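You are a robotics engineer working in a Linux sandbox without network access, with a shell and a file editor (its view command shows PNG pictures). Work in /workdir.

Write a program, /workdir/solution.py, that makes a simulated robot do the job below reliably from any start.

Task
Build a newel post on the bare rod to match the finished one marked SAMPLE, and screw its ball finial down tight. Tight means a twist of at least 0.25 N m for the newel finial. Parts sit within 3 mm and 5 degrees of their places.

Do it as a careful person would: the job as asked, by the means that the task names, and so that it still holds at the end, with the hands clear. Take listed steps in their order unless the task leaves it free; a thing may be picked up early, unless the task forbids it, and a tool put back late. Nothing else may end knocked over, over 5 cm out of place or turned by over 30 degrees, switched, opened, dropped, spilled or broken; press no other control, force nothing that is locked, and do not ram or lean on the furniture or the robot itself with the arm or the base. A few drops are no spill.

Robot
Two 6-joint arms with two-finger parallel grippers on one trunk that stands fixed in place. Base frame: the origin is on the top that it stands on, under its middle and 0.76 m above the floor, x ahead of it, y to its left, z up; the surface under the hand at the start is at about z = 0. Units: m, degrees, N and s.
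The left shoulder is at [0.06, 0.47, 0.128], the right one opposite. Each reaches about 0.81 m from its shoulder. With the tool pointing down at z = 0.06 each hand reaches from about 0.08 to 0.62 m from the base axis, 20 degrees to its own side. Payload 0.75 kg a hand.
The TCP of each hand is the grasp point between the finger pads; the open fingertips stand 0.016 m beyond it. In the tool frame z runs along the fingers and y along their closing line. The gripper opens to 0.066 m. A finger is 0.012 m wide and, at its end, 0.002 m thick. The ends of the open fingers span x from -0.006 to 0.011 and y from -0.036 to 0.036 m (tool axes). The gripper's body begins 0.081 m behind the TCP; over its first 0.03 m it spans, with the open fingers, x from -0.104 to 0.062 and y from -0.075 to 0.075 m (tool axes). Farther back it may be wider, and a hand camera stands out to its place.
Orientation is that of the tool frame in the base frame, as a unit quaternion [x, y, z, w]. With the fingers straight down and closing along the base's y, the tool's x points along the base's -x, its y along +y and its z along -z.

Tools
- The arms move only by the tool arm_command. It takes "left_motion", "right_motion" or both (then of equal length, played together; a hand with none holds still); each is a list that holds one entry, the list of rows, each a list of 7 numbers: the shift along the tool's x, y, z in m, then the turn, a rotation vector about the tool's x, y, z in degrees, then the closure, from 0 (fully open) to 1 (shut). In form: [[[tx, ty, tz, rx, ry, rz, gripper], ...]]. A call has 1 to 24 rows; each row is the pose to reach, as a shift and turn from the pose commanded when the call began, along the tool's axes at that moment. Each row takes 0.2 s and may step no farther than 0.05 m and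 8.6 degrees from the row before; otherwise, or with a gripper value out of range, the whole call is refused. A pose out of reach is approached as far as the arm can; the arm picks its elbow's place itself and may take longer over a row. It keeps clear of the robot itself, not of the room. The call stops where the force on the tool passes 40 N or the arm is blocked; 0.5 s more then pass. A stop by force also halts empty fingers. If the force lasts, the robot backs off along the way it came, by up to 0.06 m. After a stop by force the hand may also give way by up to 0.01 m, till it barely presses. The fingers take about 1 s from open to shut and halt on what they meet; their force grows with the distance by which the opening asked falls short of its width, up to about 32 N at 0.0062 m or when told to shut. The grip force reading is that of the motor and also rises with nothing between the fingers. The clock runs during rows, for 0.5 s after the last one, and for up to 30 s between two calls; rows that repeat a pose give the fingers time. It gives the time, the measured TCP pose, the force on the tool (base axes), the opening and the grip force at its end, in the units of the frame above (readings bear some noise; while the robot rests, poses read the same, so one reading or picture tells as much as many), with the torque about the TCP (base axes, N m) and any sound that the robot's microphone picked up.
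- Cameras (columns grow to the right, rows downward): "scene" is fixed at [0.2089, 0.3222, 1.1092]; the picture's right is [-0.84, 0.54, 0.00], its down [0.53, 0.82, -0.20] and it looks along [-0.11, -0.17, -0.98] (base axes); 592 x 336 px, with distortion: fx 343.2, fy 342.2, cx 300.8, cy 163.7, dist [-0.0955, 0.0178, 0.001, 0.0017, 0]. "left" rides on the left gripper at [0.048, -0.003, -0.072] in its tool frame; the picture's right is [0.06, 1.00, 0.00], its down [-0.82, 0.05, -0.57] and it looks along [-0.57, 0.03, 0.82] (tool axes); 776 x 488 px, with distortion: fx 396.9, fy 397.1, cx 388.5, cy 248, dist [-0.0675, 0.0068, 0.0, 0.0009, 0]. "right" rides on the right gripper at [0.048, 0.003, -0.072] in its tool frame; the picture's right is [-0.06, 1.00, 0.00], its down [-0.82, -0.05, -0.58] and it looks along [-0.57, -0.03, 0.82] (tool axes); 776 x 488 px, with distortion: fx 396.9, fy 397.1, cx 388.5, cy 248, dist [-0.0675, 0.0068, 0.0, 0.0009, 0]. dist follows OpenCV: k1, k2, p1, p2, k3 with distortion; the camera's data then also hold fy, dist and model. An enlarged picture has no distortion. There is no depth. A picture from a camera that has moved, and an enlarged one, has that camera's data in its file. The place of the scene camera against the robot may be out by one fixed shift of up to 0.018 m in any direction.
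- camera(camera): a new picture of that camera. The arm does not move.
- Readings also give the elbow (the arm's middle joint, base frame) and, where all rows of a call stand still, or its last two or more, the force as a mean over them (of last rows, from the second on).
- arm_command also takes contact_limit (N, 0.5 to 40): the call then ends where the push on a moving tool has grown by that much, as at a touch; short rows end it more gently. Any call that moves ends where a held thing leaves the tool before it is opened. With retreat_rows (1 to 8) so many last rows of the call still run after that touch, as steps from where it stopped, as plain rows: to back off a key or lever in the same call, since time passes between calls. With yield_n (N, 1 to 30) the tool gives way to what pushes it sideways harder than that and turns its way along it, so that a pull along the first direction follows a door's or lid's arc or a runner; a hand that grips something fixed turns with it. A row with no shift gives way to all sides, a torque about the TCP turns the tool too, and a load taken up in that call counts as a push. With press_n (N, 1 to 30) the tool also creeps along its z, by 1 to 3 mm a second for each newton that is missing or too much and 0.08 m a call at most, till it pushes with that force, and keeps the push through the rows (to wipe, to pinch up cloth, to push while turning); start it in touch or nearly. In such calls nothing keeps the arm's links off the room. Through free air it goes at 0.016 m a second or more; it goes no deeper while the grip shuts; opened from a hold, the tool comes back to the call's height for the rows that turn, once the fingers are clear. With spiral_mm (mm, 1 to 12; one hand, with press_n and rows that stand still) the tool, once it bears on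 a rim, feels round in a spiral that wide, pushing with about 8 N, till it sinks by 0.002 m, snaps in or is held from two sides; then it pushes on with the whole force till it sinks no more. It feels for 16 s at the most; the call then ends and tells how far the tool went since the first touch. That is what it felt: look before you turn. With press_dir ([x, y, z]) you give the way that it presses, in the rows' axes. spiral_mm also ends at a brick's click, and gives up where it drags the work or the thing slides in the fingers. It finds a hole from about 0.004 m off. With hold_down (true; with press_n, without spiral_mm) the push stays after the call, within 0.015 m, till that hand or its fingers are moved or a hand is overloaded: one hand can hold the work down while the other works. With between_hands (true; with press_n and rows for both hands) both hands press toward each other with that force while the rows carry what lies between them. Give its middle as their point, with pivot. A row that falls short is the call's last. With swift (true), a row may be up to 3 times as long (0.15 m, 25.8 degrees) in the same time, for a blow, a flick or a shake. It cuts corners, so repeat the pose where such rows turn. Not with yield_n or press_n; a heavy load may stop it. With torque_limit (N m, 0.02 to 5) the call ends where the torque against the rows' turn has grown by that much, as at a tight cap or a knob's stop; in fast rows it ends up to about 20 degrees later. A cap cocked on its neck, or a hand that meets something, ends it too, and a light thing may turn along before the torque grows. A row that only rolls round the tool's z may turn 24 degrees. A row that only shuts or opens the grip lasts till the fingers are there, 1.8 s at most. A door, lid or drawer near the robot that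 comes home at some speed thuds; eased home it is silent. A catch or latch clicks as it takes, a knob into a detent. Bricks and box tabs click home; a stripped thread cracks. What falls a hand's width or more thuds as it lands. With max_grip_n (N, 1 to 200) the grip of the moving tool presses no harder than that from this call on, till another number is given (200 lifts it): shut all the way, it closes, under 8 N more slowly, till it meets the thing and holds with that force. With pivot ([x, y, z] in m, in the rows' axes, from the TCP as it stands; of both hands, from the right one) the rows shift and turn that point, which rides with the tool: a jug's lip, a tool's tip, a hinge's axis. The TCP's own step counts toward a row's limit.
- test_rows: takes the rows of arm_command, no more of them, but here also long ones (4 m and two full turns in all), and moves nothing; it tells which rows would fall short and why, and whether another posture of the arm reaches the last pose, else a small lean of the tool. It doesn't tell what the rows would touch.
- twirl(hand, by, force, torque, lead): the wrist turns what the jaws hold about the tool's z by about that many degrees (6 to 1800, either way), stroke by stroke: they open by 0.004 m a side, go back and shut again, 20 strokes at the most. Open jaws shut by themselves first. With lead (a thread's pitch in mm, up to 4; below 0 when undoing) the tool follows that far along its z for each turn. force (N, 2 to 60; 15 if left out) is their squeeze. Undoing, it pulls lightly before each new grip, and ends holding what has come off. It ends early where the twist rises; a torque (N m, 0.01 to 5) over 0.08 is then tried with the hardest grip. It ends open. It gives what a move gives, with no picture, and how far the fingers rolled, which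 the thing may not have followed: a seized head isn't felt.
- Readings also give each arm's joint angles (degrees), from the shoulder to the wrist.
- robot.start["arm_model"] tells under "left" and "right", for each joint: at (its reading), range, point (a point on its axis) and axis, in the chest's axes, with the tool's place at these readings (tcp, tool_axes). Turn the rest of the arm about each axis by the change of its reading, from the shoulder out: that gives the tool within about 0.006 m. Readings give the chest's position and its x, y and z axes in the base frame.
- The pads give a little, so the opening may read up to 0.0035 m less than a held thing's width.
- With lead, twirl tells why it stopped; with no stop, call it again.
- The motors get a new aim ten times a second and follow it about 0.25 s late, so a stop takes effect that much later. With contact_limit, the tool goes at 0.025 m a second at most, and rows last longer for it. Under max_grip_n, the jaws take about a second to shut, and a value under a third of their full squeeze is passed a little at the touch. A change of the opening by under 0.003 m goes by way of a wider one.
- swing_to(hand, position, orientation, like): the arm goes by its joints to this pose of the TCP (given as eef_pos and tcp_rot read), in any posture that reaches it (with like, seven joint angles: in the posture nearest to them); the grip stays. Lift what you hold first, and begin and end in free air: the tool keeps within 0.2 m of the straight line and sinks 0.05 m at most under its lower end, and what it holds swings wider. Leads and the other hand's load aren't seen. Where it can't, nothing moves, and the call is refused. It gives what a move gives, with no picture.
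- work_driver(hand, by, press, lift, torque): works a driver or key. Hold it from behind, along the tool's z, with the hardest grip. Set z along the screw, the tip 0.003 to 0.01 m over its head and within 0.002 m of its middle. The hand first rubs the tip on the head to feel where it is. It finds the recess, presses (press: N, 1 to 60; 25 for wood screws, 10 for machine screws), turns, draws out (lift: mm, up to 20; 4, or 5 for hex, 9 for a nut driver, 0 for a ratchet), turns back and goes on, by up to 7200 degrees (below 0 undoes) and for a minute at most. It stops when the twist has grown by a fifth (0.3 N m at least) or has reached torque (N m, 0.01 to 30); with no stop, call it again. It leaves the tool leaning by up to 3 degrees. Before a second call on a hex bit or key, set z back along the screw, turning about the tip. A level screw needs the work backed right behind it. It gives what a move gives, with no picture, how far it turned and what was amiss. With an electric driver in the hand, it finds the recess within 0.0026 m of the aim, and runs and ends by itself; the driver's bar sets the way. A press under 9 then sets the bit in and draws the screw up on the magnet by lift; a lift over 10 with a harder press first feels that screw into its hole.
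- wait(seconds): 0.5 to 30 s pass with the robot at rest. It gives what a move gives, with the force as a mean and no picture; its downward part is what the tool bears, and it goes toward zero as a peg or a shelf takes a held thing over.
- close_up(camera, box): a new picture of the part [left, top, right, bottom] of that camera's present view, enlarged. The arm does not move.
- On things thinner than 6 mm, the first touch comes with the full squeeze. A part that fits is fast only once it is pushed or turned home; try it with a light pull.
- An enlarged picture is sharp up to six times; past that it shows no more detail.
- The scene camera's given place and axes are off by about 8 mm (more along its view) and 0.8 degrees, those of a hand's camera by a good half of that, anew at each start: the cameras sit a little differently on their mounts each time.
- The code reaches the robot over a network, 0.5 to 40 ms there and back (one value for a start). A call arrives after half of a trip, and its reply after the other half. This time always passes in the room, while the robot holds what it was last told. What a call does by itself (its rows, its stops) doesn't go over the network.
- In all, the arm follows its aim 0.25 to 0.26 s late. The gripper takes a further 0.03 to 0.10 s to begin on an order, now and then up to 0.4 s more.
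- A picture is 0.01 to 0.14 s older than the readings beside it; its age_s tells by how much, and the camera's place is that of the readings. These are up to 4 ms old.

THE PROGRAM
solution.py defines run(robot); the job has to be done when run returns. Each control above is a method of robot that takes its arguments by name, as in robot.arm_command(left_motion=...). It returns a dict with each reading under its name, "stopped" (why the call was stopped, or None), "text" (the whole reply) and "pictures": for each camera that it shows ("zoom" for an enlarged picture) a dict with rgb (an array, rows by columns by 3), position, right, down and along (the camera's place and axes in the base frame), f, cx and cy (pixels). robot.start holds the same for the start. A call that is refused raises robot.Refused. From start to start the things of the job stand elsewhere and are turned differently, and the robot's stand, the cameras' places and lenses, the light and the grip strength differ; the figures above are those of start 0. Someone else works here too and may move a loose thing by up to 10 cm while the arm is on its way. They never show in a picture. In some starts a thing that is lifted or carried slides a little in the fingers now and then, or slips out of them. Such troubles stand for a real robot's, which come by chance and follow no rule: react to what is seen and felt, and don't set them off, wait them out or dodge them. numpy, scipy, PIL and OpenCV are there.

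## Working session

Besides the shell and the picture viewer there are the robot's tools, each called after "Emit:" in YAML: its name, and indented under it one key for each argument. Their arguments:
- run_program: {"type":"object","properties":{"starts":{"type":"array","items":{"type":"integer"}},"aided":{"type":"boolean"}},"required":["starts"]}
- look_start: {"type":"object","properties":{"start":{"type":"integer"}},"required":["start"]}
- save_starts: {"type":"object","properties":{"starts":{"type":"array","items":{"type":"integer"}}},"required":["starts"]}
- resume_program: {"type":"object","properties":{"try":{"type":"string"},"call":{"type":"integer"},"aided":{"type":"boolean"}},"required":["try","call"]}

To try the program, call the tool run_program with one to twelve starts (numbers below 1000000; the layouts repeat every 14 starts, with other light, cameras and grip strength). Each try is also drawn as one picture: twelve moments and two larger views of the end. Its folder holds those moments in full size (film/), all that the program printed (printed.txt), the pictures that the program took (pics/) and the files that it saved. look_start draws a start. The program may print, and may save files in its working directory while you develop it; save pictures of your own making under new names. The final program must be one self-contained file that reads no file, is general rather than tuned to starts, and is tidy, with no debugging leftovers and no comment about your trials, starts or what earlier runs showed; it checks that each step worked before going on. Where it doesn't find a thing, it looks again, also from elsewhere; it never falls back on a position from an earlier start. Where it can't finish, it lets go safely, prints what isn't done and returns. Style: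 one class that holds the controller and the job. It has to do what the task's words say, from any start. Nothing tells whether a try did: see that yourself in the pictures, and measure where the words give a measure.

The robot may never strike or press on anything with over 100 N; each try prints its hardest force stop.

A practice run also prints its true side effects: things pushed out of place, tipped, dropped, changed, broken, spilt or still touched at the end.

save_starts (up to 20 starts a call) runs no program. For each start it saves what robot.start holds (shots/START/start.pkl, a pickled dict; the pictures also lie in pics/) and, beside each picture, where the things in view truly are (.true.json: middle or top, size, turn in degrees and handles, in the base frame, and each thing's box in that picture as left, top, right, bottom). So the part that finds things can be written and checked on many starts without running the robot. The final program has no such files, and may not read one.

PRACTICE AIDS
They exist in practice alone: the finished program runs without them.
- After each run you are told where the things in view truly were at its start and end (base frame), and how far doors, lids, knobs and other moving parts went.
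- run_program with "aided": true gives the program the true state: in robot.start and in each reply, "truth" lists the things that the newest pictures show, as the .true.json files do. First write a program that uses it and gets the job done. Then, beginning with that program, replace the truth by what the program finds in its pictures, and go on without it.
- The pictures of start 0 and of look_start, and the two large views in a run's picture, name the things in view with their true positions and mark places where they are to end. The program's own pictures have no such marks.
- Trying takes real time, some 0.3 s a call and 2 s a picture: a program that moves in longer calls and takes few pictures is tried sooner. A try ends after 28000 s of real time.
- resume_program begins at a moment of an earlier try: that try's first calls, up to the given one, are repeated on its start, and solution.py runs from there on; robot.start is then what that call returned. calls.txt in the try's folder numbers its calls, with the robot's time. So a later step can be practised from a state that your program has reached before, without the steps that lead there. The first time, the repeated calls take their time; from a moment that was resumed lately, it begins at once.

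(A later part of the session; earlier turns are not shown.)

```bash
cd /workdir && cat src/c_ctrl.py
```

```text
# ---------------------------------------------------------------- the controller and the job

@contextlib.contextmanager
def noting_setback():
    """Report a step that failed, and go on after it."""
    try:
        yield
    except RuntimeError as trouble:
        print(f"Setback: {trouble}.")


class NewelBuilder:
    """Drives the robot and builds the post. A step that fails raises RuntimeError."""

    def __init__(self, robot):
        self.robot = robot
        self.readings = robot.start
        self.arms = [self.describe_arm(hand) for hand in ("left", "right")]
        self.rod = None             # where the plate with the rod was seen last
        self.sample = None          # where the sample stands
        self.order = list(PARTS)    # the sample's parts from the bottom up, once it has been read
        self.loose = {}             # where the parts that are still to be fitted stand
        self.toppled = None         # the way that the finial's foot points, once it is seen to lie on its side
        self.stands = []            # the spots where parts have stood, which are thus level
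        self.last_seen = {}         # about where each part was last, on the bench or in a hand
        self.stack = []             # the parts on the rod, from the bottom up

    def describe_arm(self, hand):
        """An arm's build, its last command, what is learnt of its errors, and what it has seen and holds."""
        model, picture = self.robot.start["arm_model"][hand], self.robot.start["pictures"][hand]
        tcp, tool = np.array(self.readings[hand + "_eef_pos"]), np.array(model["tool_axes"]).T
        shoulder = np.add(self.readings["chest position"], model["point"][1])
        camera = make_view(picture)
        return SimpleNamespace(
            hand=hand, shoulder=shoulder, side=np.sign(shoulder[1]), sense=np.sign(model["axis"][0][2]),
            command=(tcp, tool), closure=0.0, trend=np.zeros(6), offsets=np.zeros(6),
            lag=np.stack([JOINT_SAG, JOINT_PLAY], 1),
            lag_doubt=np.array([np.diag([0.2, 0.03 + 0.15 * play]) ** 2 for play in JOINT_PLAY]),
            mount=tool.T @ (camera.position - tcp), mount_axes=tool.T @ camera.axes,
            mount_twist=np.zeros(3), gains=None, post=None, backdrop=None, held=None)

    def other(self, arm):
        return self.arms[arm is self.arms[0]]

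    def nearest_arm(self, point):
        return min(self.arms, key=lambda arm: np.linalg.norm(arm.shoulder - point))

    # ------------------------------------------------------------ commanding the soft arms

    def call(self, control, **arguments):
        """Use one of the robot's controls, and keep the readings that it gives."""
        try:
            reply = getattr(self.robot, control)(**arguments)
        except self.robot.Refused as refusal:
            raise RuntimeError(f"{control} was refused: {refusal}") from refusal
        if "left_eef_pos" in reply:
            self.readings = reply
        return reply

    def reading(self, arm, name):
        return np.array(self.readings[f"{arm.hand}_{name}"], float)

    def joints(self, arm):
        """The joint readings, made finer with the TCP reading."""
        coarse = np.delete(self.reading(arm, "joint angles"), 2)
        fine = inverse_kinematics(arm, self.reading(arm, "eef_pos"), forward_kinematics(arm, coarse)[1])
        return fine if fine is not None and np.abs(fine - coarse).max() < 2 else coarse

    def pose(self, arm):
        """Where the TCP truly is, as far as the calibration knows."""
        return forward_kinematics(arm, self.joints(arm) + arm.offsets)

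    def aim(self, arm, q, point, axes):
        """The joint readings of a pose, and the command that gets there from q against friction."""
        goal = inverse_kinematics(arm, point, axes)
        if goal is None:
            raise RuntimeError(f"the {arm.hand} arm can't reach {np.round(point, 3)}")
        goal = goal - arm.offsets
        arm.trend = np.where(np.abs(goal - q) > 0.03, np.sign(goal - q), arm.trend)
        return goal, goal + arm.lag[:, 0] + arm.trend * arm.lag[:, 1]

    def learn_lag(self, arm, before):
        """Update each joint's sag and play from the move just made, as a Kalman filter does."""
        q, commanded = self.joints(arm), inverse_kinematics(arm, *arm.command)
        if commanded is None or np.abs(commanded - q).max() > 12:
            return
        for joint, (lag, doubt) in enumerate(zip(arm.lag, arm.lag_doubt)):
            share = np.array([1.0, arm.trend[joint]])
            surprise = commanded[joint] - q[joint] - share @ lag
            sliding = (q[joint] - before[joint]) * arm.trend[joint] > 0.08
            if sliding or surprise * arm.trend[joint] > 0:
                gain = doubt @ share / (share @ doubt @ share + JOINT_SCATTER[joint] ** 2)
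                lag += gain * surprise
                doubt -= np.outer(gain, share @ doubt)

    def doubt_sag(self, arm, distance):
        """The sag changes with the posture, and with the load as if the hand had gone some way."""
        arm.lag_doubt[:, 0, 0] += (distance * SAG_PER_METRE) ** 2 + 0.02**2

    def send(self, arm, poses, **options):
        """Command a run of poses as rows. Gives the reason if the robot stopped short."""
        rows, last = [], arm.command
        for pose in poses:
            rows += straight_line(last, pose, 0.048, 25 if options.get("swift") else 8.3)
            last = pose
        for first in range(0, len(rows), 24):
            batch, (origin, frame) = rows[first:first + 24], arm.command
            motion = [np.r_[frame.T @ (point - origin), to_rotvec(frame.T @ axes), arm.closure].tolist()
                      for point, axes in batch]
            reply = self.call("arm_command", **{arm.hand + "_motion": [motion]}, **options)
            arm.command = batch[-1]
            if reply["stopped"] or "out of reach" in reply["text"]:
                lag = 0 if reply["stopped"] else arm.lag[:, 0] + arm.trend * arm.lag[:, 1]
                arm.command = forward_kinematics(arm, self.joints(arm) + lag)
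                arm.lag_doubt[:, 0, 0] += 0.3**2
                return reply["stopped"] or "a pose was out of reach"
        return None

    def follow(self, arm, path, free=True, **options):
        """Take the true TCP through these poses. Says whether a limit on the torque ended the move.

        In free air the arm's sag is learnt on the way.
        """
        q = start = self.joints(arm)
        commands = []
        for pose in path:
            q, command = self.aim(arm, q, *pose)
            commands.append(forward_kinematics(arm, command))
        self.doubt_sag(arm, min(np.linalg.norm(path[-1][0] - self.pose(arm)[0]), 0.2))
        stopped = self.send(arm, commands, **options)
        if arm.held:
            name = arm.held.name
            self.last_seen[name] = self.pose(arm)[0]
            if self.reading(arm, "gripper_width") < arm.held.width - 0.008:
                arm.held = None
                raise RuntimeError(f"the {name} slipped out of the fingers")
        if stopped and not ("torque_limit" in options and "torque" in stopped):
            raise RuntimeError(f"the {arm.hand} arm was stopped: {stopped}")
        if free:
            self.learn_lag(arm, start)
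        return bool(stopped)

    def move(self, arm, point, axes, step=0.025, **options):
        self.follow(arm, straight_line(self.pose(arm), (point, axes), step, 6.0), **options)

    def settle(self, arm, point, axes, tolerance=0.0007):
        """Move to a pose close by and correct until the readings agree with it sideways."""
        for _ in range(4):
            self.move(arm, point, axes, 0.005)
            if np.linalg.norm((self.pose(arm)[0] - point) * [1, 1, 0.3]) < tolerance:
                break

    def set_jaws(self, arm, opening, force=200):
        """Open or shut the jaws where the hand is, and give the opening that they come to."""
        arm.closure = float(np.clip(1 - opening / FULL_OPENING, 0, 1))
        self.send(arm, [arm.command] * 4, max_grip_n=force)
        return float(self.reading(arm, "gripper_width"))

    def grip(self, arm, name, radius, force=200):
        """Shut the jaws on a round thing, and give the opening, which has to suit its size."""
        width = self.set_jaws(arm, 0, force)
        if abs(width + 0.001 - 2 * radius) > 0.0045:
            raise RuntimeError(f"the jaws closed to {1000 * width:.0f} mm on the {name}")
        return width

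    # ------------------------------------------------------------ keeping clear

    def obstacles(self, but=None):
        """Everything known to stand on the bench, as upright cylinders."""
        posts = [cylinder_round(name, place) for name, place in self.loose.items() if name != but]
        if self.sample is not None:
            neck = top_of(PARTS) - PARTS[FINIAL].height
            posts += [(*self.sample[:2], POST_RADIUS, neck, 0.0), cylinder_round(FINIAL, self.sample + neck * UP)]
        if self.rod is not None and but != "post":
            posts += [(*self.rod[:2], ROD_RADIUS, ROD_TOP, 0.0), (*self.rod[:2], POST_RADIUS, top_of(self.stack), 0.0)]
        return np.array(posts + ROBOT_POSTS)

    def posture(self, arm, pose, margin=3.0):
        """The joint angles of a pose, or None if a joint would come within the margin of its stop."""
        q = inverse_kinematics(arm, *pose, margin)
        return q if q is not None and in_range(q - arm.offsets, margin) else None

    def room(self, arm, pose, opening=None, but=None, margin=3.0):
        """How far the arm, and what it holds, stays from everything else at this pose."""
        q = self.posture(arm, pose, margin)
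        if q is None:
            return -1.0
        opening = (1 - arm.closure) * FULL_OPENING if opening is None else opening
        front = finger_points(arm.held.width if arm.held else opening)
        if arm.held:
            front = np.vstack([front, surface_points(PARTS[arm.held.name]) @ arm.held.axes.T + arm.held.position])
        body, front = (points @ pose[1].T + pose[0] for points in (HAND_BODY, front))
        posts, links = self.obstacles(but), link_points(arm, q)
        other = self.other(arm)
        tcp, tool = self.pose(other)
        neighbour = np.vstack([link_points(other, self.joints(other) + other.offsets), HAND_BODY[::3] @ tool.T + tcp])
        return min(gap_to_posts(body, posts), gap_to_posts(front, posts), body[:, 2].min() - BOARD_TOP,
                   gap_to_posts(links, posts) - LINK_RADIUS, np.linalg.norm(links[-1] - arm.shoulder) - LEAST_REACH,
                   cdist(np.vstack([body, front, links]), neighbour).min() - LINK_RADIUS)

    def travel(self, arm, point, axes):
        """Go by the joints to a pose in free air, in as wide an arc as it takes to keep clear."""
        start, goal = self.joints(arm) + arm.offsets, inverse_kinematics(arm, point, axes)
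        if goal is None:
            raise RuntimeError(f"the {arm.hand} arm can't reach {np.round(point, 3)}")
        t = np.linspace(0, 1, int(np.linalg.norm(goal - start) / 7) + 4)[1:, None]
        room_at = functools.partial(self.room, arm, margin=1.0)
        wanted = min(0.03, room_at((point, axes)), max(room_at(self.pose(arm)), 0.01)) - 0.003
        bulges = sorted(itertools.product((0, -15, 15), (0, -10, -25, 15), (0, -15, -35, 20)), key=np.linalg.norm)
        best = None, 0.003
        for bulge in bulges:
            arc = start + t * (goal - start) + 4 * t * (1 - t) * [*bulge, 0, 0, 0]
            path = [forward_kinematics(arm, q) for q in arc]
            room = min(map(room_at, path))
            best = max(best, (path, room), key=lambda plan: plan[1])
            if room > wanted:
                break
        if best[0] is None:
            raise RuntimeError(f"the {arm.hand} arm has no clear way to {np.round(point, 3)}")
        self.follow(arm, best[0])

    def rise(self, arm, height):
        """Lift the hand straight up to this height, or as far as it reaches."""
        point, axes = self.pose(arm)
        path = straight_line((point, axes), (np.array([*point[:2], max(height, point[2])]), axes), 0.02, 6.0)
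        path = list(itertools.takewhile(lambda pose: self.posture(arm, pose) is not None, path))
        if path:
            self.follow(arm, path)

    def park(self, arm):
        self.travel(arm, np.array([arm.shoulder[0] + 0.3, arm.shoulder[1], CLEAR_HEIGHT]), leaning_tool(180, 0))

    def make_way(self, arm, place):
        """Park the other arm if its hand is near a place where this one is to go."""
        if level_distance(self.pose(self.other(arm))[0], place) < 0.19:
            self.park(self.other(arm))

    # ------------------------------------------------------------ looking

    def camera_pose(self, arm, q, offsets, twist):
        """Where a hand's camera is, if the joints are out by these offsets and its mount by this twist."""
        tcp, tool = forward_kinematics(arm, q + offsets)
        tips = np.array([PAD_X, 0, 0.016])
        mount = tips + from_rotvec(twist) @ (arm.mount - tips)
        return tcp + tool @ mount, tool @ from_rotvec(twist) @ arm.mount_axes

    def calibrated(self, arm, picture):
        """A picture from the hand's camera as a view at its true pose, with the fingers masked.

        The camera's first view, which is of the bench from above, sets its white balance.
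        """
        q = self.joints(arm)
        view = make_view(picture, *self.camera_pose(arm, q, arm.offsets, arm.mount_twist))
        arm.gains = colour_gains(view) if arm.gains is None else arm.gains
        view.colours = true_colours(view, arm.gains)
        view.q, (tcp, tool) = q, self.pose(arm)
        opening = float(self.reading(arm, "gripper_width"))
        for side in (-1, 1):
            outline = FINGER_OUTLINE * [1, side, 1] + [0, side * opening / 2, 0]
            a, b, c, d = project(view, outline @ tool.T + tcp)
            far = 2 * view.focal[0]
            corners = np.array([b + far * unit(a - b), b, c, c + far * unit(d - c)])
            cv2.fillPoly(view.blind, [corners.round().astype(np.int32)], 1)
        view.blind = cv2.dilate(view.blind, np.ones((9, 9), np.uint8))
        return view

    def look(self, arm):
        return self.calibrated(arm, self.call("camera", camera=arm.hand)["pictures"][arm.hand])

    def box_around(self, arm, point):
        """The part of the hand camera's picture that shows a hand's width around the point."""
        lens = make_view(self.robot.start["pictures"][arm.hand],
                         *self.camera_pose(arm, self.joints(arm), arm.offsets, arm.mount_twist))
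        size = np.array(lens.blind.shape[::-1])
        reach = 0.065 * lens.focal[0] / np.linalg.norm(point - lens.position)
        middle = np.clip(project(lens, point), reach, size - reach)
        return [int(edge) for edge in (*(middle - reach), *(middle + reach))]

    def look_closely(self, arm, box):
        view = self.calibrated(arm, self.call("close_up", camera=arm.hand, box=box)["pictures"]["zoom"])
        view.box = box
        return view

    def viewing_pose(self, arm, target, distance, lean, azimuth):
        """The pose whose camera has the target in the middle of its picture."""
        tool = leaning_tool(azimuth, lean)
        return target - tool @ (arm.mount + distance * arm.mount_axes[:, 2]), tool

    def go_to_first(self, arm, poses, room=0.025):
        """Travel to the first of these poses that has room."""
        pose = next((pose for pose in poses if self.room(arm, pose) > room), None)
        if pose is None:
            raise RuntimeError(f"the {arm.hand} hand has no room to look from")
        self.travel(arm, *pose)

    def look_down(self, arm, target, distance, lean, twist):
        """Look at a place from above, the fingers turned by about `twist` from the arm toward the back."""
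        self.make_way(arm, target)
        azimuth = bearing(target - arm.shoulder) - arm.side * twist
        self.go_to_first(arm, (self.viewing_pose(arm, target, distance + farther, lean + more, azimuth + change)
                               for more in (0, 10, 20) for farther in (0, 0.04, 0.08) for change in fan(15, 90)))
        return self.look(arm)

    def look_across(self, arm, foot, azimuth):
        """Look at a post from the side, from about this bearing."""
        self.go_to_first(arm, (self.viewing_pose(arm, foot + 0.14 * UP, 0.32, -34, azimuth + change)
                               for change in fan(10, 120)))
        return self.look(arm)

    # ------------------------------------------------------------ calibrating

    def calibrate(self):
        """Find the arms' joint offsets and their cameras' mounts from three views of the plate each.

        One arm looks before and after the other, so that it shows if the plate is moved meanwhile.
        """
        inner = self.nearest_arm(self.sample)
        outer = self.other(inner)
        for shift in (0, 10, -10):
            sightings = [self.view_plate(arm, distance, lean, twist + shift) for arm, (distance, lean, twist)
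                         in zip((outer, outer, inner, inner, inner, outer), 2 * CALIBRATION_VIEWS)]
            for arm in self.arms:
                self.calibrate_mount(arm, [view for viewer, view, _ in sightings if viewer is arm])
            if self.calibrate_joints(sightings):
                return
        raise RuntimeError("the views of the plate don't agree")

    def view_plate(self, arm, distance, lean, twist):
        """Gives the arm, its view of the plate from above, and the plate's fit in that view."""
        for change in (0, 20, -20, 40):
            view = self.look_down(arm, self.rod, distance, lean, twist + change)
            fit = find_post(view, self.rod, 0.16, self.stack, 4)
            if fit:
                self.rod = fit.position * [1, 1, 0]
                return arm, view, fit
            self.find_rod(arm, 35 + change)
        raise RuntimeError("the plate isn't to be seen from above")

    def calibrate_mount(self, arm, views):
        """Find where the camera sits on the hand from the open fingers, which are dark in every view."""
        darkest = np.minimum(np.max([view.rgb for view in views], axis=0), 110)
        view = make_view(self.robot.start["pictures"][arm.hand], arm.mount, arm.mount_axes, darkest)
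        edges = finger_edges(float(self.reading(arm, "gripper_width")))
        shifts = box_points((-0.015, 0.015), (-0.015, 0.015), (-0.015, 0.015), (37, 37, 16)) @ view.axes.T
        shift, _ = best_shift(view, edges, shifts, 3.0)
        fit = fit_pose(view, lambda camera: edges, shift, np.eye(3), 0.003, 0.5, (6, 4, 3, 2), PINCH)
        if fit.support > 0.6:
            arm.mount, arm.mount_axes = fit.axes.T @ (arm.mount - fit.position), fit.axes.T @ arm.mount_axes

    def calibrate_joints(self, sightings):
        """Fit the joints' offsets to views of a plate that stood still. Says whether the views agree."""
        first = bearing(sightings[0][2].axes[:, 0])

        def misfit(x):
            plate, flat, unknowns = np.array([x[0], x[1], 0]) / 1000, turn("z", x[2]), x[3:].reshape(2, 9)
            errors = [(unknowns / CALIBRATION_DOUBT).ravel()]
            for arm, view, fit in sightings:
                offsets, twist = np.split(unknowns[int(arm is self.arms[1])], [6])
                seen = fit.axes @ turn("z", 90 * np.round((first - bearing(fit.axes[:, 0])) / 90))
                position, axes = self.camera_pose(arm, view.q, offsets, twist)
                errors += [(plate + flat @ seen.T @ (view.position - fit.position) - position) / 0.0015,
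                           to_rotvec(flat @ seen.T @ view.axes @ axes.T) / 0.3]
            return np.concatenate(errors)

        best = least_squares(misfit, np.r_[1000 * self.rod[:2], first, np.zeros(18)])
        agreed = np.abs(best.fun).max() < 3.5
        if agreed:
            self.rod = np.array([*best.x[:2], 0]) / 1000
            for arm, unknowns in zip(self.arms, best.x[3:].reshape(2, 9)):
                arm.offsets, arm.mount_twist = np.split(unknowns, [6])
        return agreed
```

```bash
cd /workdir && sed -n 1,380p src/d_job.py
```

```text
    # ------------------------------------------------------------ finding things

    def find_posts(self):
        """Look over the bench until the sample, known by its label, and the bare rod are found."""
        for arm in self.arms:
            self.rise(arm, CLEAR_HEIGHT)
        self.rod = self.sample = None
        for (x, y), arm in itertools.product(SEARCH_SPOTS, self.arms):
            spot = np.array([x, arm.side * y, 0])
            view = self.look_down(arm, spot, 0.48, 35, 35)
            label = find_label(view, spot, 0.25)
            for plate in find_plates(view, spot, 0.25):
                if label is not None and np.linalg.norm(plate.position - label) < 0.09:
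                    self.sample = plate.position * [1, 1, 0]
                elif self.sample is None or np.linalg.norm(plate.position - self.sample) > 0.12:
                    self.rod = plate.position * [1, 1, 0]
            if self.rod is not None and self.sample is not None:
                return
        raise RuntimeError("the sample and the bare rod weren't both found")

    def find_rod(self, arm, twist):
        """Look from high above for the rod's plate, in case it has been moved."""
        plates = find_plates(self.look_down(arm, self.rod, 0.48, 35, twist), self.rod, 0.15)
        places = [plate.position * [1, 1, 0] for plate in plates if level_distance(plate.position, self.sample) > 0.12]
        if places:
            self.rod = places[0]

    def read_sample(self):
        """Look at the sample from the side for the order of its parts."""
        arm = self.nearest_arm(self.sample)
        for azimuth in (20, 40, 0, 60):
            view = self.look_across(arm, self.sample, -arm.side * azimuth)
            for plate in find_plates(view, self.sample, 0.12)[:1]:
                order, support = fit_sample(view, plate)
                if support > 0.55:
                    self.order, self.sample = order, plate.position * [1, 1, 0]
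                    return
        raise RuntimeError("the order of the sample's parts couldn't be made out")

    def sight_post(self, arm, view, proof):
        """Find the post in a view, where it was or near there. Says whether it is where it was."""
        fit = arm.post and fit_post(view, arm.post.position, turn("z", bearing(arm.post.axes[:, 0])), self.stack, 0.5)
        if not (fit and proof(fit)):
            fit = find_post(view, self.rod, 0.13, self.stack, 0.5, proof)
        if fit is None or np.linalg.norm(fit.position - self.sample) < 0.1:
            return False
        before, arm.post, self.rod = self.rod, fit, fit.position * [1, 1, 0]
        return np.linalg.norm(self.rod - before) < 0.025

    def sight_tip(self, arm, azimuth, lean):
        """Measure the rod's tip from close to where the hand will be when it threads a part."""
        for change in (0, 25, -25):
            tools = [leaning_tool(azimuth + change + more, lean) for more in fan(10, 60)]
            self.go_to_first(arm, ((self.rod + height * UP - 0.03 * heading(tool_angles(tool)[0]), tool)
                                   for height in (0.28, 0.31) for tool in tools), 0.015)
            if self.sight_post(arm, self.look(arm), is_post):
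                return
        raise RuntimeError("the rod's tip isn't to be seen from above")

    def watch_post(self, arm, azimuth):
        """Put the arm where it sees the post from the side, about along this bearing."""
        for change in (0, 20, -20, 40):
            if self.sight_post(arm, self.look_across(arm, self.rod, azimuth + change), is_plate):
                return
            self.find_rod(arm, 35 + change)
        raise RuntimeError("the post isn't to be seen from the side")

    def look_over(self, spot, twist):
        """A view from above of the bench round this spot, with the two posts masked."""
        view = self.look_down(self.nearest_arm(spot), spot * [1, 1, 0], 0.38, 40, twist)
        mask_post(view, self.rod, self.stack)
        mask_post(view, self.sample, self.order)
        return view

    def find_kit(self):
        """Look over the bench until most of the parts are seen together."""
        side = -np.sign(self.sample[1])
        for sign, (x, y) in itertools.product((side, -side), SEARCH_SPOTS):
            with noting_setback():
                spot = np.array([x, sign * y, 0])
                found = find_parts(self.look_over(spot, 35), dict.fromkeys(self.order, spot), 0.2, [])
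                places = [place for strength, place in found.values() if strength > PLAIN]
                if len(places) >= 4:
                    self.last_seen = dict.fromkeys(self.order, np.median(places, axis=0))
                    return
        raise RuntimeError("the parts aren't to be seen on the bench")

    def check_loose(self, view):
        """Forget the parts that aren't where they were, of those that the view takes in."""
        for name, place in list(self.loose.items()):
            part = PARTS[name]
            rim = circle_edges(place + part.grip * UP, part.radius, 12)[:, :3]
            if is_visible(view, project(view, rim)).all() and locate_part(view, part, place)[0] < FAINT:
                del self.loose[name]

    def survey(self, name):
        """Look for the named part round where it was last, and for the others too. Says whether it was found."""
        wanted = [other for other in self.order if other not in self.stack]
        evidence = dict.fromkeys(self.loose, PLAIN)

        def unsure():
            return [other for other in wanted if other not in self.loose or evidence[other] < PLAIN]

        for count, offset in enumerate(SURVEY_OFFSETS):
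            focus = [name] if name in unsure() else unsure() or wanted
            spot = np.mean([self.last_seen[other] for other in focus], axis=0) + offset
            with noting_setback():
                view = self.look_over(spot, 35 + 45 * (count % 2))
                self.check_loose(view)
                centres = {other: self.last_seen[other] for other in unsure()}
                taken = [place for other, place in self.loose.items() if other not in centres]
                for other, (strength, place) in find_parts(view, centres, 0.18 + 0.01 * count, taken).items():
                    if other not in self.loose or strength > evidence[other]:
                        evidence[other], self.loose[other] = strength, place
            if not unsure() or (name in self.loose and count >= 2):
                self.last_seen.update(self.loose)
                return True
        print(f"The {name} isn't to be seen on the bench.")
        return False

    # ------------------------------------------------------------ making room round the rod

    def draw_plate_out(self):
        """Pull the plate forward by its bare rod, so that the parts pass the foot of the robot's mast."""
        pull, opening = np.array([min(0.11 - self.rod[0], 0.045), 0, 0]), 0.03

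        def poses(azimuth):
            tool, back = leaning_tool(azimuth, 55), -0.05 * heading(azimuth)
            return [(self.rod + 0.1 * UP - tool @ PINCH + shift, tool) for shift in (back, 0, pull, pull + back)]

        arm, azimuth = max(itertools.product(self.arms, range(0, 360, 5)),
                           key=lambda way: min(self.room(way[0], pose, opening, "post") for pose in poses(way[1])))
        self.sight_tip(arm, azimuth, 40)
        before, on_rod, pulled, clear = poses(azimuth)
        arm.closure = 1 - opening / FULL_OPENING
        self.travel(arm, *before)
        try:
            self.move(arm, *on_rod, 0.005)
            self.grip(arm, "rod", ROD_RADIUS)
            self.move(arm, *pulled, 0.003, free=False)
            self.rod = self.rod + pull
        finally:
            self.set_jaws(arm, opening)
            self.move(arm, *clear, 0.008)
            arm.closure = 0.0
            self.rise(arm, 0.27)
        self.sight_tip(arm, azimuth, 40)

    # ------------------------------------------------------------ planning the grip

    def grip_pose(self, name, spot, tool, axes=UPRIGHT):
        """The TCP's pose that holds a part which rests with these axes, with the fingertips just off the ground."""
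        tips = np.array([[-0.005, 0, 0.016], [0.010, 0, 0.016]]) - PINCH
        height = max(waist_height(PARTS[name], axes), 0.001 - (tips @ tool[2]).min())
        return spot + height * UP - tool @ PINCH, tool

    def room_to_grip(self, arm, name, spot, tool, axes=UPRIGHT):
        """The room round such a grip, or 0 if the hand can't come down to it."""
        point, _ = self.grip_pose(name, spot, tool, axes)
        room = self.room(arm, (point, tool), self.opening_for(name), name)
        clear = room > 0.002 and all(self.room(arm, (point + z * UP, tool), but=name) > 0.015 for z in (0.1, 0.2))
        return room if clear else 0.0

    def pose_over_rod(self, name, height, azimuth, lean):
        """About the TCP's pose that holds a part at this height on the rod."""
        return self.grip_pose(name, self.rod + (height + 0.008) * UP, leaning_tool(azimuth, lean))

    def opening_for(self, name):
        return min(2 * PARTS[name].radius + 0.016, FULL_OPENING)

    def plan_azimuths(self, arm, name):
        """For each lean of the grip that has room over the rod, the way the fingers then point."""
        def room_at(height, azimuth, lean):
            return self.room(arm, self.pose_over_rod(name, height, azimuth, lean), self.opening_for(name), "post")

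        favourite = bearing(self.rod - arm.shoulder) - arm.side * 55
        heights = np.linspace(top_of(self.stack), ROD_TOP + HOVER, 5)
        merits = {azimuth: min(0.015, *(room_at(height, azimuth, THREADING_LEAN) for height in heights))
                  - 0.0001 * abs(azimuth - favourite) for azimuth in favourite + np.array(fan(5, 150))}
        ranked = [azimuth for azimuth in sorted(merits, key=merits.get, reverse=True)
                  if merits[azimuth] > max(merits.values()) - 0.008]
        choices = {lean: [azimuth for azimuth in ranked if room_at(heights[-1], azimuth, lean) > 0.008]
                   for lean in (THREADING_LEAN, 40, 35, 30, 25, 15, 5)}
        return {lean: azimuths[0] for lean, azimuths in choices.items() if azimuths}

    def plan_grip(self, arm, name, failed):
        """The tool's axes for picking a part up, and the fingers' azimuth at the rod.

        A grip is the better the more room it has, the more it is like the one at the rod and unlike failed ones.
        """
        plans = []
        for lean, azimuth in self.plan_azimuths(arm, name).items():
            over_rod = inverse_kinematics(arm, *self.pose_over_rod(name, ROD_TOP + HOVER, azimuth, lean))
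            for way in range(0, 360, 5):
                point, tool = self.grip_pose(name, self.loose[name], leaning_tool(way, lean))
                room = self.room_to_grip(arm, name, self.loose[name], tool)
                if room:
                    effort = np.abs(inverse_kinematics(arm, point, tool) - over_rod)[3:].max()
                    repeats = sum(np.linalg.norm(to_rotvec(tool.T @ other)) < 15 for other in failed)
                    merit = min(room, 0.014) - 0.00002 * effort + 0.00012 * lean - 0.004 * repeats
                    plans.append((merit, tool, azimuth))
        if not plans:
            del self.loose[name]
            raise RuntimeError(f"there is no room to take hold of the {name}")
        return max(plans, key=lambda plan: plan[0])[1:]

    # ------------------------------------------------------------ picking a part up

    def see_part(self, view, name, search, axes):
        """Fit a loose part, which rests with these axes, to a view from above."""
        part, place = PARTS[name], self.loose[name]
        if axes is UPRIGHT:
            fit = fit_standing(view, part, place, search)
        else:
            fit = fit_lying(view, place, search, [bearing(-axes[:, 2])])
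        if fit.support < 0.45 or colour_match(view, part, fit.position) < 0.25:
            del self.loose[name]
            raise RuntimeError(f"the {name} isn't where it was")
        return fit

    def check_finial_stands(self, view, search):
        """From above a toppled finial looks like a standing one, but for the neck beside its ball."""
        fit = fit_lying(view, self.loose[FINIAL], search, range(0, 360, 10))
        if fit.support > 0.45 and neck_glint(view, fit) > 0.7:
            self.toppled = bearing(-fit.axes[:, 2])
            self.loose[FINIAL] = on_floor(view, PARTS[FINIAL], fit.position, BOARD_TOP)
            raise RuntimeError("the finial lies on its side")

    def approach(self, arm, name, tool, axes):
        """Come down on a part with open jaws, looking again on the way.

        Only the closest views tell by the part's size whether it rests on the board or on the bench.
        """
        arm.closure = 1 - self.opening_for(name) / FULL_OPENING
        self.travel(arm, *self.grip_pose(name, self.loose[name] + 0.16 * UP, tool, axes))
        for stage, (height, step, search) in enumerate(APPROACH):
            place = self.loose[name]
            point, _ = self.grip_pose(name, place + height * UP, tool, axes)
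            self.move(arm, point, tool, step, **({"contact_limit": 20} if stage else {}))
            if self.pose(arm)[0][2] > point[2] + 0.005 + 0.1 * height:
                raise RuntimeError(f"the hand met something on its way down to the {name}")
            view = self.look(arm)
            if name == FINIAL and axes is UPRIGHT and not stage:
                self.check_finial_stands(view, search)
            fit = self.see_part(view, name, search, axes)
            close = place[2] + height < BOARD_TOP + 0.01
            self.loose[name] = fit.position if close else on_floor(view, PARTS[name], fit.position, place[2])
            grip = self.grip_pose(name, self.loose[name], tool, axes)
            if self.room(arm, grip, but=name, margin=1.0) < -0.002:
                raise RuntimeError(f"the {name} is too close to something for this grip")
            if height == 0 and np.linalg.norm(grip[0] - point) < 0.007:
                break
        self.settle(arm, *grip, 0.0015)

    def pick(self, arm, name, tool, axes=UPRIGHT):
        """Take hold of a part that rests with these axes, and lift it."""
        part = PARTS[name]
        self.approach(arm, name, tool, axes)
        width = self.grip(arm, name, part.radius)
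        spot = self.loose.pop(name)
        if axes is UPRIGHT:
            spot = fit_part(self.look(arm), part, spot, 0.004, 0.004).position
            self.stands.append(spot)
        arm.held = SimpleNamespace(name=name, width=width, home=(spot, axes), threaded=False)
        self.hold_at(arm, resting_foot(part, spot, axes), axes)
        self.doubt_sag(arm, 0.1)
        self.rise(arm, spot[2] + 0.18)

    def held_pose(self, arm):
        tcp, tool = self.pose(arm)
        return tcp + tool @ arm.held.position, tool @ arm.held.axes

    def hold_at(self, arm, foot, axes):
        """Take note that the held part has this pose now."""
        tcp, tool = self.pose(arm)
        arm.held.position, arm.held.axes = tool.T @ (foot - tcp), tool.T @ axes

    def carrying_pose(self, arm, foot, azimuth):
        """The TCP's pose that puts the held part upright with its foot at this point."""
        axis = arm.held.axes[:, 2]
        across = unit(np.array([0.0, 1.0, 0.0]) - axis * axis[1])
        tool = turn("z", azimuth) @ np.stack([np.cross(axis, across), -across, axis])
        return foot - tool @ arm.held.position, tool

    # ------------------------------------------------------------ standing a toppled finial up

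    def plan_righting(self, foot_way):
        """The arm and the tool's axes for picking the toppled finial up, and the stand and axes to set it down with.

        If no grip lets a hand stand it up, it is laid down again with its foot toward a better side.
        """
        def room_at_stand(stand, spin):
            tools = [turn("z", spin) @ attitude @ lying.T @ tool]
            if attitude is lying:
                tools.append(leaning_tool(foot_way + spin, THREADING_LEAN))
            return min(self.room_to_grip(arm, FINIAL, stand, other, attitude) for other in tools)

        lying, grips = lying_axes(foot_way), []
        for arm, side, skew, lean in itertools.product(self.arms, (0, 180), fan(10, 30), (THREADING_LEAN, 35, 25, 5)):
            tool = leaning_tool(foot_way + side + skew, lean)
            room = self.room_to_grip(arm, FINIAL, self.loose[FINIAL], tool, lying)
            if room:
                grips.append((min(room, 0.014) + 0.00012 * (lean - abs(skew)), arm, tool))
        for attitude, (_, arm, tool) in itertools.product((UPRIGHT, lying), sorted(grips, key=lambda grip: -grip[0])):
            stand, spin = max(itertools.product(self.stands, range(0, 360, 15)), key=lambda way: room_at_stand(*way))
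            if room_at_stand(stand, spin) > 0.012:
                return arm, tool, (stand, turn("z", spin) @ attitude)
        raise RuntimeError("there is no room to take hold of the toppled finial")

    def right_finial(self):
        """Pick the toppled finial up by its ball and set it down on a level spot, on its foot if the hand can."""
        foot_way, self.toppled = self.toppled, None
        for arm in self.arms:
            self.park(arm)
        arm, tool, home = self.plan_righting(foot_way)
        try:
            self.pick(arm, FINIAL, tool, lying_axes(foot_way))
            arm.held.home = home
        finally:
            self.free_hand(arm)

    # ------------------------------------------------------------ putting it on the rod

    def watch_tip(self, watcher, view, search):
        """Measure the rod's tip in an enlarged view from the side."""
        tip = fit_tip(view, watcher.post.tip, self.stack, search)
        if tip.support < 0.3:
            raise RuntimeError("the top of the post isn't where it was")
        watcher.post.tip = tip.position

    def see_held(self, arm):
        """Check with the hand's own camera whether the held part has slid in the fingers.

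        The jaws keep its waist in the middle, so a crown that has moved toward one of them tells of a tilt.
        """
        part, (foot, axes) = PARTS[arm.held.name], self.held_pose(arm)
        crown = foot + part.crown * axes[:, 2]
        fit = fit_crown(self.look(arm), part, crown)
        if fit.support < 0.4:
            raise RuntimeError(f"the {arm.held.name} has turned in the fingers")
        if np.linalg.norm((fit.position - crown) * [1, 1, 0.25]) > 0.001:
            jaws, lever = self.pose(arm)[1][:, 1], part.crown - part.grip
            tilt = np.degrees((fit.position - crown) @ jaws * lever / (lever**2 + 0.008**2))
            axes = from_rotvec(tilt * np.cross(UP, jaws)) @ axes
            self.hold_at(arm, fit.position - part.crown * axes[:, 2], axes)

    def watch_held(self, arm, tip_shows=True):
        """Have the other hand's camera measure the held part against the rod's tip. Says whether it showed clearly."""
        self.see_held(arm)
        watcher, part = self.other(arm), PARTS[arm.held.name]
        foot, axes = self.held_pose(arm)
        view = self.look_closely(watcher, watcher.backdrop.box)
        if tip_shows:
            self.watch_tip(watcher, view, 0.003)
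        ignore_backdrop(view, watcher.backdrop)
        expected = watcher.post.tip + foot - arm.post.tip
        fit = fit_from_side(view, part, expected, axes, 0.0045, 12)
        if fit.support < 0.35:
            return False
        toward, *seen = side_axes(view, expected)
        tool = self.pose(arm)[1]
        tilted = from_rotvec(to_rotvec(fit.axes @ axes.T) @ toward * (tool[:, 1] @ toward) * tool[:, 1]) @ axes
        swing = (axes - tilted) @ (part.crown * UP)
        self.hold_at(arm, foot + swing, tilted)
        forward = np.stack([heading(tool_angles(tool)[0]), UP], 1)
        error = forward @ np.linalg.solve(seen @ forward, seen @ (fit.position - expected - swing))
        arm.post.tip = arm.post.tip - error
        return fit.support > 0.45

    def sight_for_threading(self, arm, azimuth, lean):
        """Have both hands find the rod's tip: the other one from the side, where it stays, and this one from above."""
        watcher, planned = self.other(arm), self.rod
        self.watch_post(watcher, azimuth + arm.side * 90)
        watcher.backdrop = self.look_closely(watcher, self.box_around(watcher, watcher.post.tip + 0.02 * UP))
        self.watch_tip(watcher, watcher.backdrop, 0.012)
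        self.sight_tip(arm, azimuth, lean)
        if max(level_distance(watcher.post.position, place) for place in (planned, arm.post.position)) > 0.025:
            raise RuntimeError("the plate isn't where it was")

    def bring_over_rod(self, arm, azimuth):
```

```bash
cd /workdir && sed -n 381,740p src/d_job.py; cat src/z_tail.py
```

```text
        """Carry the held part to just over the rod, under the eyes of the other hand."""
        watcher, before = self.other(arm), self.other(arm).post
        self.travel(arm, *self.carrying_pose(arm, arm.post.tip + HOVER * UP, azimuth))
        if (not self.sight_post(watcher, self.look(watcher), is_plate)
                or np.linalg.norm(watcher.post.position - before.position) > 0.012):
            raise RuntimeError("the plate isn't where it was")
        watcher.post = before
        self.move(arm, *self.carrying_pose(arm, arm.post.tip + 0.025 * UP, azimuth), 0.005)
        self.watch_held(arm)

    def thread(self, arm, azimuth):
        """Feel the held part onto the rod's tip."""
        def over_tip(height):
            return self.carrying_pose(arm, arm.post.tip + nudge * heading(azimuth + 90) + height * UP, azimuth)

        is_finial = arm.held.name == FINIAL
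        entry, pushes = (0.0015, (0.008, 0.012)) if is_finial else (0.008, (0.013, 0.02))
        for nudge in (0, 0.002, -0.002, 0.004, -0.004):
            self.move(arm, *over_tip(0.012), 0.005)
            self.watch_held(arm)
            self.settle(arm, *over_tip(0.005))
            for push in pushes:
                self.move(arm, *over_tip(-push), 0.002, free=False)
                seen = self.watch_held(arm, tip_shows=False)
                foot, axes = self.held_pose(arm)
                depth = arm.post.tip[2] - foot[2]
                in_line = level_distance(arm.post.tip, foot) < 0.006 and axes[2, 2] > np.cos(np.radians(7))
                if in_line and depth > entry and (seen or not is_finial):
                    arm.held.threaded, arm.post.tip = True, foot + depth * UP
                    return
                if not in_line or depth < entry - 0.006:
                    break
            self.move(arm, self.pose(arm)[0] + (depth + 0.016) * UP, self.pose(arm)[1], 0.005)
        raise RuntimeError(f"the {arm.held.name} didn't go onto the rod")

    def on_rod(self, arm, height):
        """The point on the rod at this height over the bench."""
        return arm.post.tip + (height - ROD_TOP) * UP

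    def slide_down(self, arm, height, azimuth):
        """Take the threaded part down to this height, making up for what the hand trails by."""
        start, trail = self.held_pose(arm)[0][2] - self.on_rod(arm, 0)[2], 0.0
        for level in np.linspace(start, height, int(abs(start - height) / 0.035) + 2)[1:]:
            self.move(arm, *self.carrying_pose(arm, self.on_rod(arm, level - trail), azimuth), 0.005, free=False)
            trail += self.held_pose(arm)[0][2] - self.on_rod(arm, level)[2]
            if trail > 0.018:
                raise RuntimeError(f"the {arm.held.name} stuck on the rod")

    def pivot_held(self, arm, lean):
        """With the part on the rod and the grip eased, lean the fingers further about their pads.

        The pads drag the part along until it binds on the rod, so they go a little past the mark and come back.
        """
        tcp, tool = self.pose(arm)
        foot, _ = self.held_pose(arm)
        azimuth, start = tool_angles(tool)
        pads = foot + UP * np.clip((tcp + tool @ PINCH - foot)[2], 0, PARTS[arm.held.name].height)
        pinch = tool.T @ (pads - tcp)
        self.set_jaws(arm, 0, 5)
        angles = np.linspace(start, lean + 3, int(abs(lean + 3 - start) / 1.5) + 2)[1:]
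        tools = [leaning_tool(azimuth, angle) for angle in angles]
        self.follow(arm, [(pads - axes @ pinch, axes) for axes in tools], free=False)
        self.set_jaws(arm, 0)
        self.move(arm, pads - leaning_tool(azimuth, lean) @ pinch, leaning_tool(azimuth, lean), free=False)
        self.hold_at(arm, foot, np.eye(3))

    def lower(self, arm, azimuth):
        """Take the threaded part down to its seat, with the fingers leaning so that the rod passes the hand."""
        seat = top_of(self.stack)
        point, tool = self.carrying_pose(arm, self.on_rod(arm, seat), azimuth)
        if gap_to_posts(HAND_BODY @ tool.T + point, [(*arm.post.tip[:2], ROD_RADIUS, arm.post.tip[2], 0.0)]) < 0.005:
            self.slide_down(arm, ROD_TOP - PARTS[arm.held.name].height - 0.008, azimuth)
            self.pivot_held(arm, THREADING_LEAN + 1)
        self.slide_down(arm, seat, azimuth)

    def free_hand(self, arm):
        """Let go of what the hand holds, on the rod or else at its home on the bench, and back away."""
        held = arm.held
        if held and not held.threaded:
            tool = held.home[1] @ held.axes.T
            point = resting_foot(PARTS[held.name], *held.home) - tool @ held.position
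            self.rise(arm, point[2] + 0.16)
            self.travel(arm, point + 0.16 * UP, tool)
            self.move(arm, point + 0.02 * UP, tool, 0.015)
            with noting_setback():
                self.move(arm, point, tool, 0.002, free=False, contact_limit=20)
            self.loose[held.name] = self.last_seen[held.name] = held.home[0]
        self.set_jaws(arm, self.opening_for(held.name) if held else FULL_OPENING)
        arm.held = None
        self.doubt_sag(arm, 0.1)
        point, tool = self.pose(arm)
        if held and held.threaded:
            self.move(arm, point - 0.06 * tool[:, 2], tool, 0.008)
        arm.closure = 0.0
        self.rise(arm, 0.27)

    def height_on_rod(self, watcher, name):
        """How far the part sits above its seat, as seen from the side; None if it isn't there."""
        part, below = PARTS[name], (top_of(self.stack) - ROD_TOP) * UP
        view = self.look_closely(watcher, self.box_around(watcher, watcher.post.tip + below + 0.01 * UP))
        if name == FINIAL:
            self.watch_tip(watcher, view, 0.012)
            seat = watcher.post.tip + below
        else:
            seat = watcher.post.position + top_of(self.stack) * watcher.post.axes[:, 2]
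        fit = fit_from_side(view, part, seat + 0.005 * UP, np.eye(3), 0.01, 0)
        if fit.support < 0.42 or colour_match(view, part, fit.position) < 0.5:
            return None
        return fit.position[2] - seat[2]

    def gap_under(self, watcher, name, azimuth, widest):
        """The gap between the part and its seat; None if no view from the side shows it that far down the rod."""
        for change in (0, 25, -25):
            self.watch_post(watcher, azimuth + change)
            height = self.height_on_rod(watcher, name)
            if height is not None and height < widest:
                return height
        return None

    def is_fitted(self, watcher, name, azimuth):
        """Whether the part rests on its seat, or the finial on the rod's tip."""
        return self.gap_under(watcher, name, azimuth, FINIAL_GAP if name == FINIAL else 0.004) is not None

    def take_to_rod(self, name, failed):
        """Make one attempt to put the part on the rod. Says whether it is there."""
        for arm in self.arms:
            if arm.held:
                self.free_hand(arm)
        if self.toppled is not None:
            self.right_finial()
        if not self.stack and np.linalg.norm(self.rod) < MAST_CLEARANCE:
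            with noting_setback():
                self.draw_plate_out()
        if not self.survey(name):
            watcher = self.nearest_arm(self.sample)
            return self.is_fitted(watcher, name, watcher.side * 50)
        arm = self.nearest_arm(self.loose[name])
        self.make_way(arm, self.rod)
        tool, azimuth = self.plan_grip(arm, name, failed)
        self.sight_for_threading(arm, azimuth, tool_angles(tool)[1])
        carried = False
        with noting_setback():
            self.pick(arm, name, tool)
            self.bring_over_rod(arm, azimuth)
            carried = True
            self.thread(arm, azimuth)
            if name != FINIAL:
                self.lower(arm, azimuth)
        self.free_hand(arm)
        if name in self.loose:
            failed.append(tool)
            return False
        return carried and self.is_fitted(self.other(arm), name, azimuth + arm.side * 90)

    def put_on(self, name):
        """Put the next part on the rod, starting over whenever something goes amiss."""
        failed = []
        for _ in range(ATTEMPTS):
            with noting_setback():
                if self.take_to_rod(name, failed):
                    return
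        raise RuntimeError(f"the {name} couldn't be put on the rod")

    # ------------------------------------------------------------ screwing the finial down

    def turning_pose(self, azimuth, lean, back=0.0):
        """The TCP's pose with the finial's ball between the pads, or so far back from there."""
        tool = leaning_tool(azimuth, lean)
        return self.loose[FINIAL] + PARTS[FINIAL].grip * UP - (BALL_DEPTH + back) * tool[:, 2], tool

    def longest_stroke(self, arm, lean):
        """The first and the last azimuth of the longest turn about the ball that has room."""
        strokes, first, before = [(0, 0)], None, None
        for azimuth in range(360, -360, -10):
            point, tool = self.turning_pose(azimuth, lean)
            q = inverse_kinematics(arm, point, tool)
            if min(self.room(arm, (point + rise * UP, tool), but=FINIAL) for rise in (-0.012, 0.01)) < 0.012:
                first = None
                continue
            if first is None or np.abs(q - before).max() > 40:
                first = azimuth
            before = q
            if first - azimuth <= 300:
                strokes.append((first, azimuth))
        return max(strokes, key=lambda stroke: stroke[0] - stroke[1])

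    def plan_strokes(self, failed):
        """The arm, the lean and the stroke for turning the finial, with a way for the hand to come and go."""
        plans = []
        for arm, lean in itertools.product(self.arms, fan(10, 40)):
            self.loose[FINIAL] = arm.post.position + FINIAL_START * UP
            first, last = self.longest_stroke(arm, lean)
            ways = ((azimuth, lean + more) for more in fan(10, 30) for azimuth in range(last, first + 1, 10))
            way_in = next((way for way in ways if self.room(arm, self.turning_pose(*way, 0.06)) > 0.012), None)
            if first - last >= 40 and way_in:
                plans.append(SimpleNamespace(arm=arm, lean=lean, first=first, last=last, way_in=way_in))
        if not plans:
            raise RuntimeError("there is no room to turn the finial")
        return max(plans, key=lambda plan: plan.first - plan.last - 3 * abs(plan.lean)
                   - 80 * failed.count((plan.arm.hand, plan.lean)))

    def see_ball(self, arm, search):
        """Measure with the hand's own camera where the finial is."""
        fit = fit_part(self.look(arm), PARTS[FINIAL], self.loose[FINIAL], search, 0.004)
        if fit.support < 0.4:
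            raise RuntimeError("the finial isn't to be seen between the fingers")
        self.loose[FINIAL] = fit.position

    def reach_ball(self, plan):
        """Put the open fingers round the ball, looking again on the way."""
        azimuth, lean = plan.way_in
        self.travel(plan.arm, *self.turning_pose(azimuth, lean, 0.06))
        for search, back in ((0.02, 0.03), (0.006, 0.012), (0.004, 0.0)):
            self.see_ball(plan.arm, search)
            self.move(plan.arm, *self.turning_pose(azimuth, lean if back > 0.02 else plan.lean, back), 0.008)

    def leave_ball(self, plan):
        """Let go of the ball, and go back the way the hand came."""
        self.set_jaws(plan.arm, FULL_OPENING)
        self.sweep(plan, plan.way_in[0], 24)
        self.move(plan.arm, *self.turning_pose(*plan.way_in, 0.06), 0.008)

    def sweep(self, plan, end, step, press=None, **options):
        """Turn the hand about the ball to this azimuth. A hand that grips follows the thread and presses down."""
        start = plan.last + (tool_angles(self.pose(plan.arm)[1])[0] - plan.last + 30) % 360 - 30
        path = []
        for azimuth in np.linspace(start, end, int(abs(end - start) / step) + 2)[1:]:
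            point, tool = self.turning_pose(azimuth, plan.lean)
            sink = 0 if press is None else press + THREAD_PITCH * (start - azimuth) / 360
            path.append((point - sink * UP, tool))
        return self.follow(plan.arm, path, free=press is None, swift=step > 8, **options)

    def centre_on_ball(self, plan, azimuth):
        """Go back with open jaws for a new grip. Gives the twist that the joints' friction alone shows."""
        self.sweep(plan, min(azimuth + 6, plan.first), 24)
        self.see_ball(plan.arm, 0.003)
        self.sweep(plan, azimuth, 2)
        idle = self.twist(plan)
        self.settle(plan.arm, *self.turning_pose(azimuth, plan.lean), 0.0015)
        return idle

    def twist(self, plan):
        """The torque against screwing down, as the wrist's last joint bears it."""
        axis = self.pose(plan.arm)[1][:, 2]
        return self.reading(plan.arm, "moment") @ axis / axis[2]

    def run_down(self, plan, gap, force):
        """Turn the finial with a light grip, stroke by stroke, until it meets its seat.

        A limit on the torque counts from the start of a call. So near the seat a stroke is slow and takes
        one call, with a grip that doesn't slip before that limit is reached.
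        """
        seat, left, turned = self.loose[FINIAL][2] - gap, gap, 0
        while turned < 3600:
            self.centre_on_ball(plan, plan.first)
            left = min(left, self.loose[FINIAL][2] - seat)
            if gap - left < THREAD_PITCH * turned / 720 - 0.002:
                raise RuntimeError("the finial doesn't go down the thread")
            near = left < 0.003
            end = max(plan.last, plan.first - 130) if near else plan.last
            self.grip(plan.arm, "ball", PARTS[FINIAL].radius, force + 8 * near)
            resisted = self.sweep(plan, end, 6 if near else 24, 0.002, torque_limit=0.15)
            if resisted and not near:
                self.sweep(plan, plan.first, 6, 0.002)
            self.set_jaws(plan.arm, 0.06)
            if resisted and near:
                return
            turned += plan.first - end
        raise RuntimeError("the finial didn't meet its seat")

    def wring(self, plan):
        """With a firm grip, turn on in small steps until the twist is well over the one asked for.

        The hand presses down the while, which keeps the plate from turning on the bench.
        """
        idle, twists = self.centre_on_ball(plan, plan.first - 6), [0.0]
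        self.grip(plan.arm, "ball", PARTS[FINIAL].radius)
        for azimuth in range(plan.first - 10, max(plan.last, plan.first - 90), -4):
            self.sweep(plan, azimuth, 2, min(0.004 + 0.001 * len(twists), 0.012))
            twists.append(self.twist(plan) - idle)
            if min(twists[-2:]) > 1.5 * TIGHT_TORQUE:
                return twists[-1]
        raise RuntimeError(f"the finial's twist rose to only {max(twists):.2f} N m")

    def tighten(self, failed):
        """Screw the finial down from wherever it is on the thread, and give the twist that it took."""
        self.loose[FINIAL] = self.rod + FINIAL_START * UP
        for arm in sorted(self.arms, key=lambda arm: np.linalg.norm(self.pose(arm)[0] - self.loose[FINIAL])):
            self.watch_post(arm, arm.side * 50)
        plan, force = self.plan_strokes(failed), 8 + 4 * len(failed)
        failed.append((plan.arm.hand, plan.lean))
        watcher = self.other(plan.arm)
        gap = self.gap_under(watcher, FINIAL, watcher.side * 50, FINIAL_GAP)
        if gap is None:
            raise RuntimeError("the finial isn't to be seen on the rod")
        self.loose[FINIAL] = plan.arm.post.position + (top_of(self.stack) + gap) * UP
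        self.reach_ball(plan)
        try:
            self.run_down(plan, gap, force)
            twist = self.wring(plan)
        finally:
            self.leave_ball(plan)
        self.park(plan.arm)
        if self.gap_under(watcher, FINIAL, watcher.side * 50, 0.0015) is None:
            raise RuntimeError("the finial is tight on the thread but not down on its seat")
        return twist

    def fit_finial(self):
        """Put the finial on and screw it down, starting over whenever something goes amiss."""
        self.put_on(FINIAL)
        failed = []
        for _ in range(ATTEMPTS):
            with noting_setback():
                return self.tighten(failed)
            with noting_setback():
                watcher, nearer = sorted(self.arms, key=lambda arm: -np.linalg.norm(self.pose(arm)[0] - self.rod))
                self.rise(nearer, CLEAR_HEIGHT)
                if not self.is_fitted(watcher, FINIAL, watcher.side * 50):
                    del self.loose[FINIAL]
                    self.put_on(FINIAL)
        raise RuntimeError("the finial couldn't be screwed down tight")

    # ------------------------------------------------------------ the job

    def prepare(self):
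        """Get to know the bench and the arms' errors, starting over whenever something goes amiss."""
        for _ in range(ATTEMPTS):
            with noting_setback():
                self.find_posts()
                self.calibrate()
                self.read_sample()
                self.find_kit()
                return
        raise RuntimeError("the things for the job weren't all found")

    def build(self):
        """Do the job, and give the twist that the finial took."""
        self.prepare()
        for name in self.order[:-1]:
            self.put_on(name)
            self.stack.append(name)
        return self.fit_finial()

    def run(self):
        """Build the post, tell how it went, and take the hands clear."""
        try:
            twist = self.build()
            print(f"The post is built, and its finial is screwed down with {twist:.2f} N m.")
        except RuntimeError as trouble:
            missing = ", ".join(name for name in self.order if name not in self.stack)
            print(f"Giving up: {trouble}. Not done: {missing}.")
        for arm in self.arms:
            try:
                if arm.held:
                    self.free_hand(arm)
                self.park(arm)
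            except RuntimeError as trouble:
                print(f"The {arm.hand} arm stays where it is: {trouble}.")


def run(robot):
    NewelBuilder(robot).run()
```

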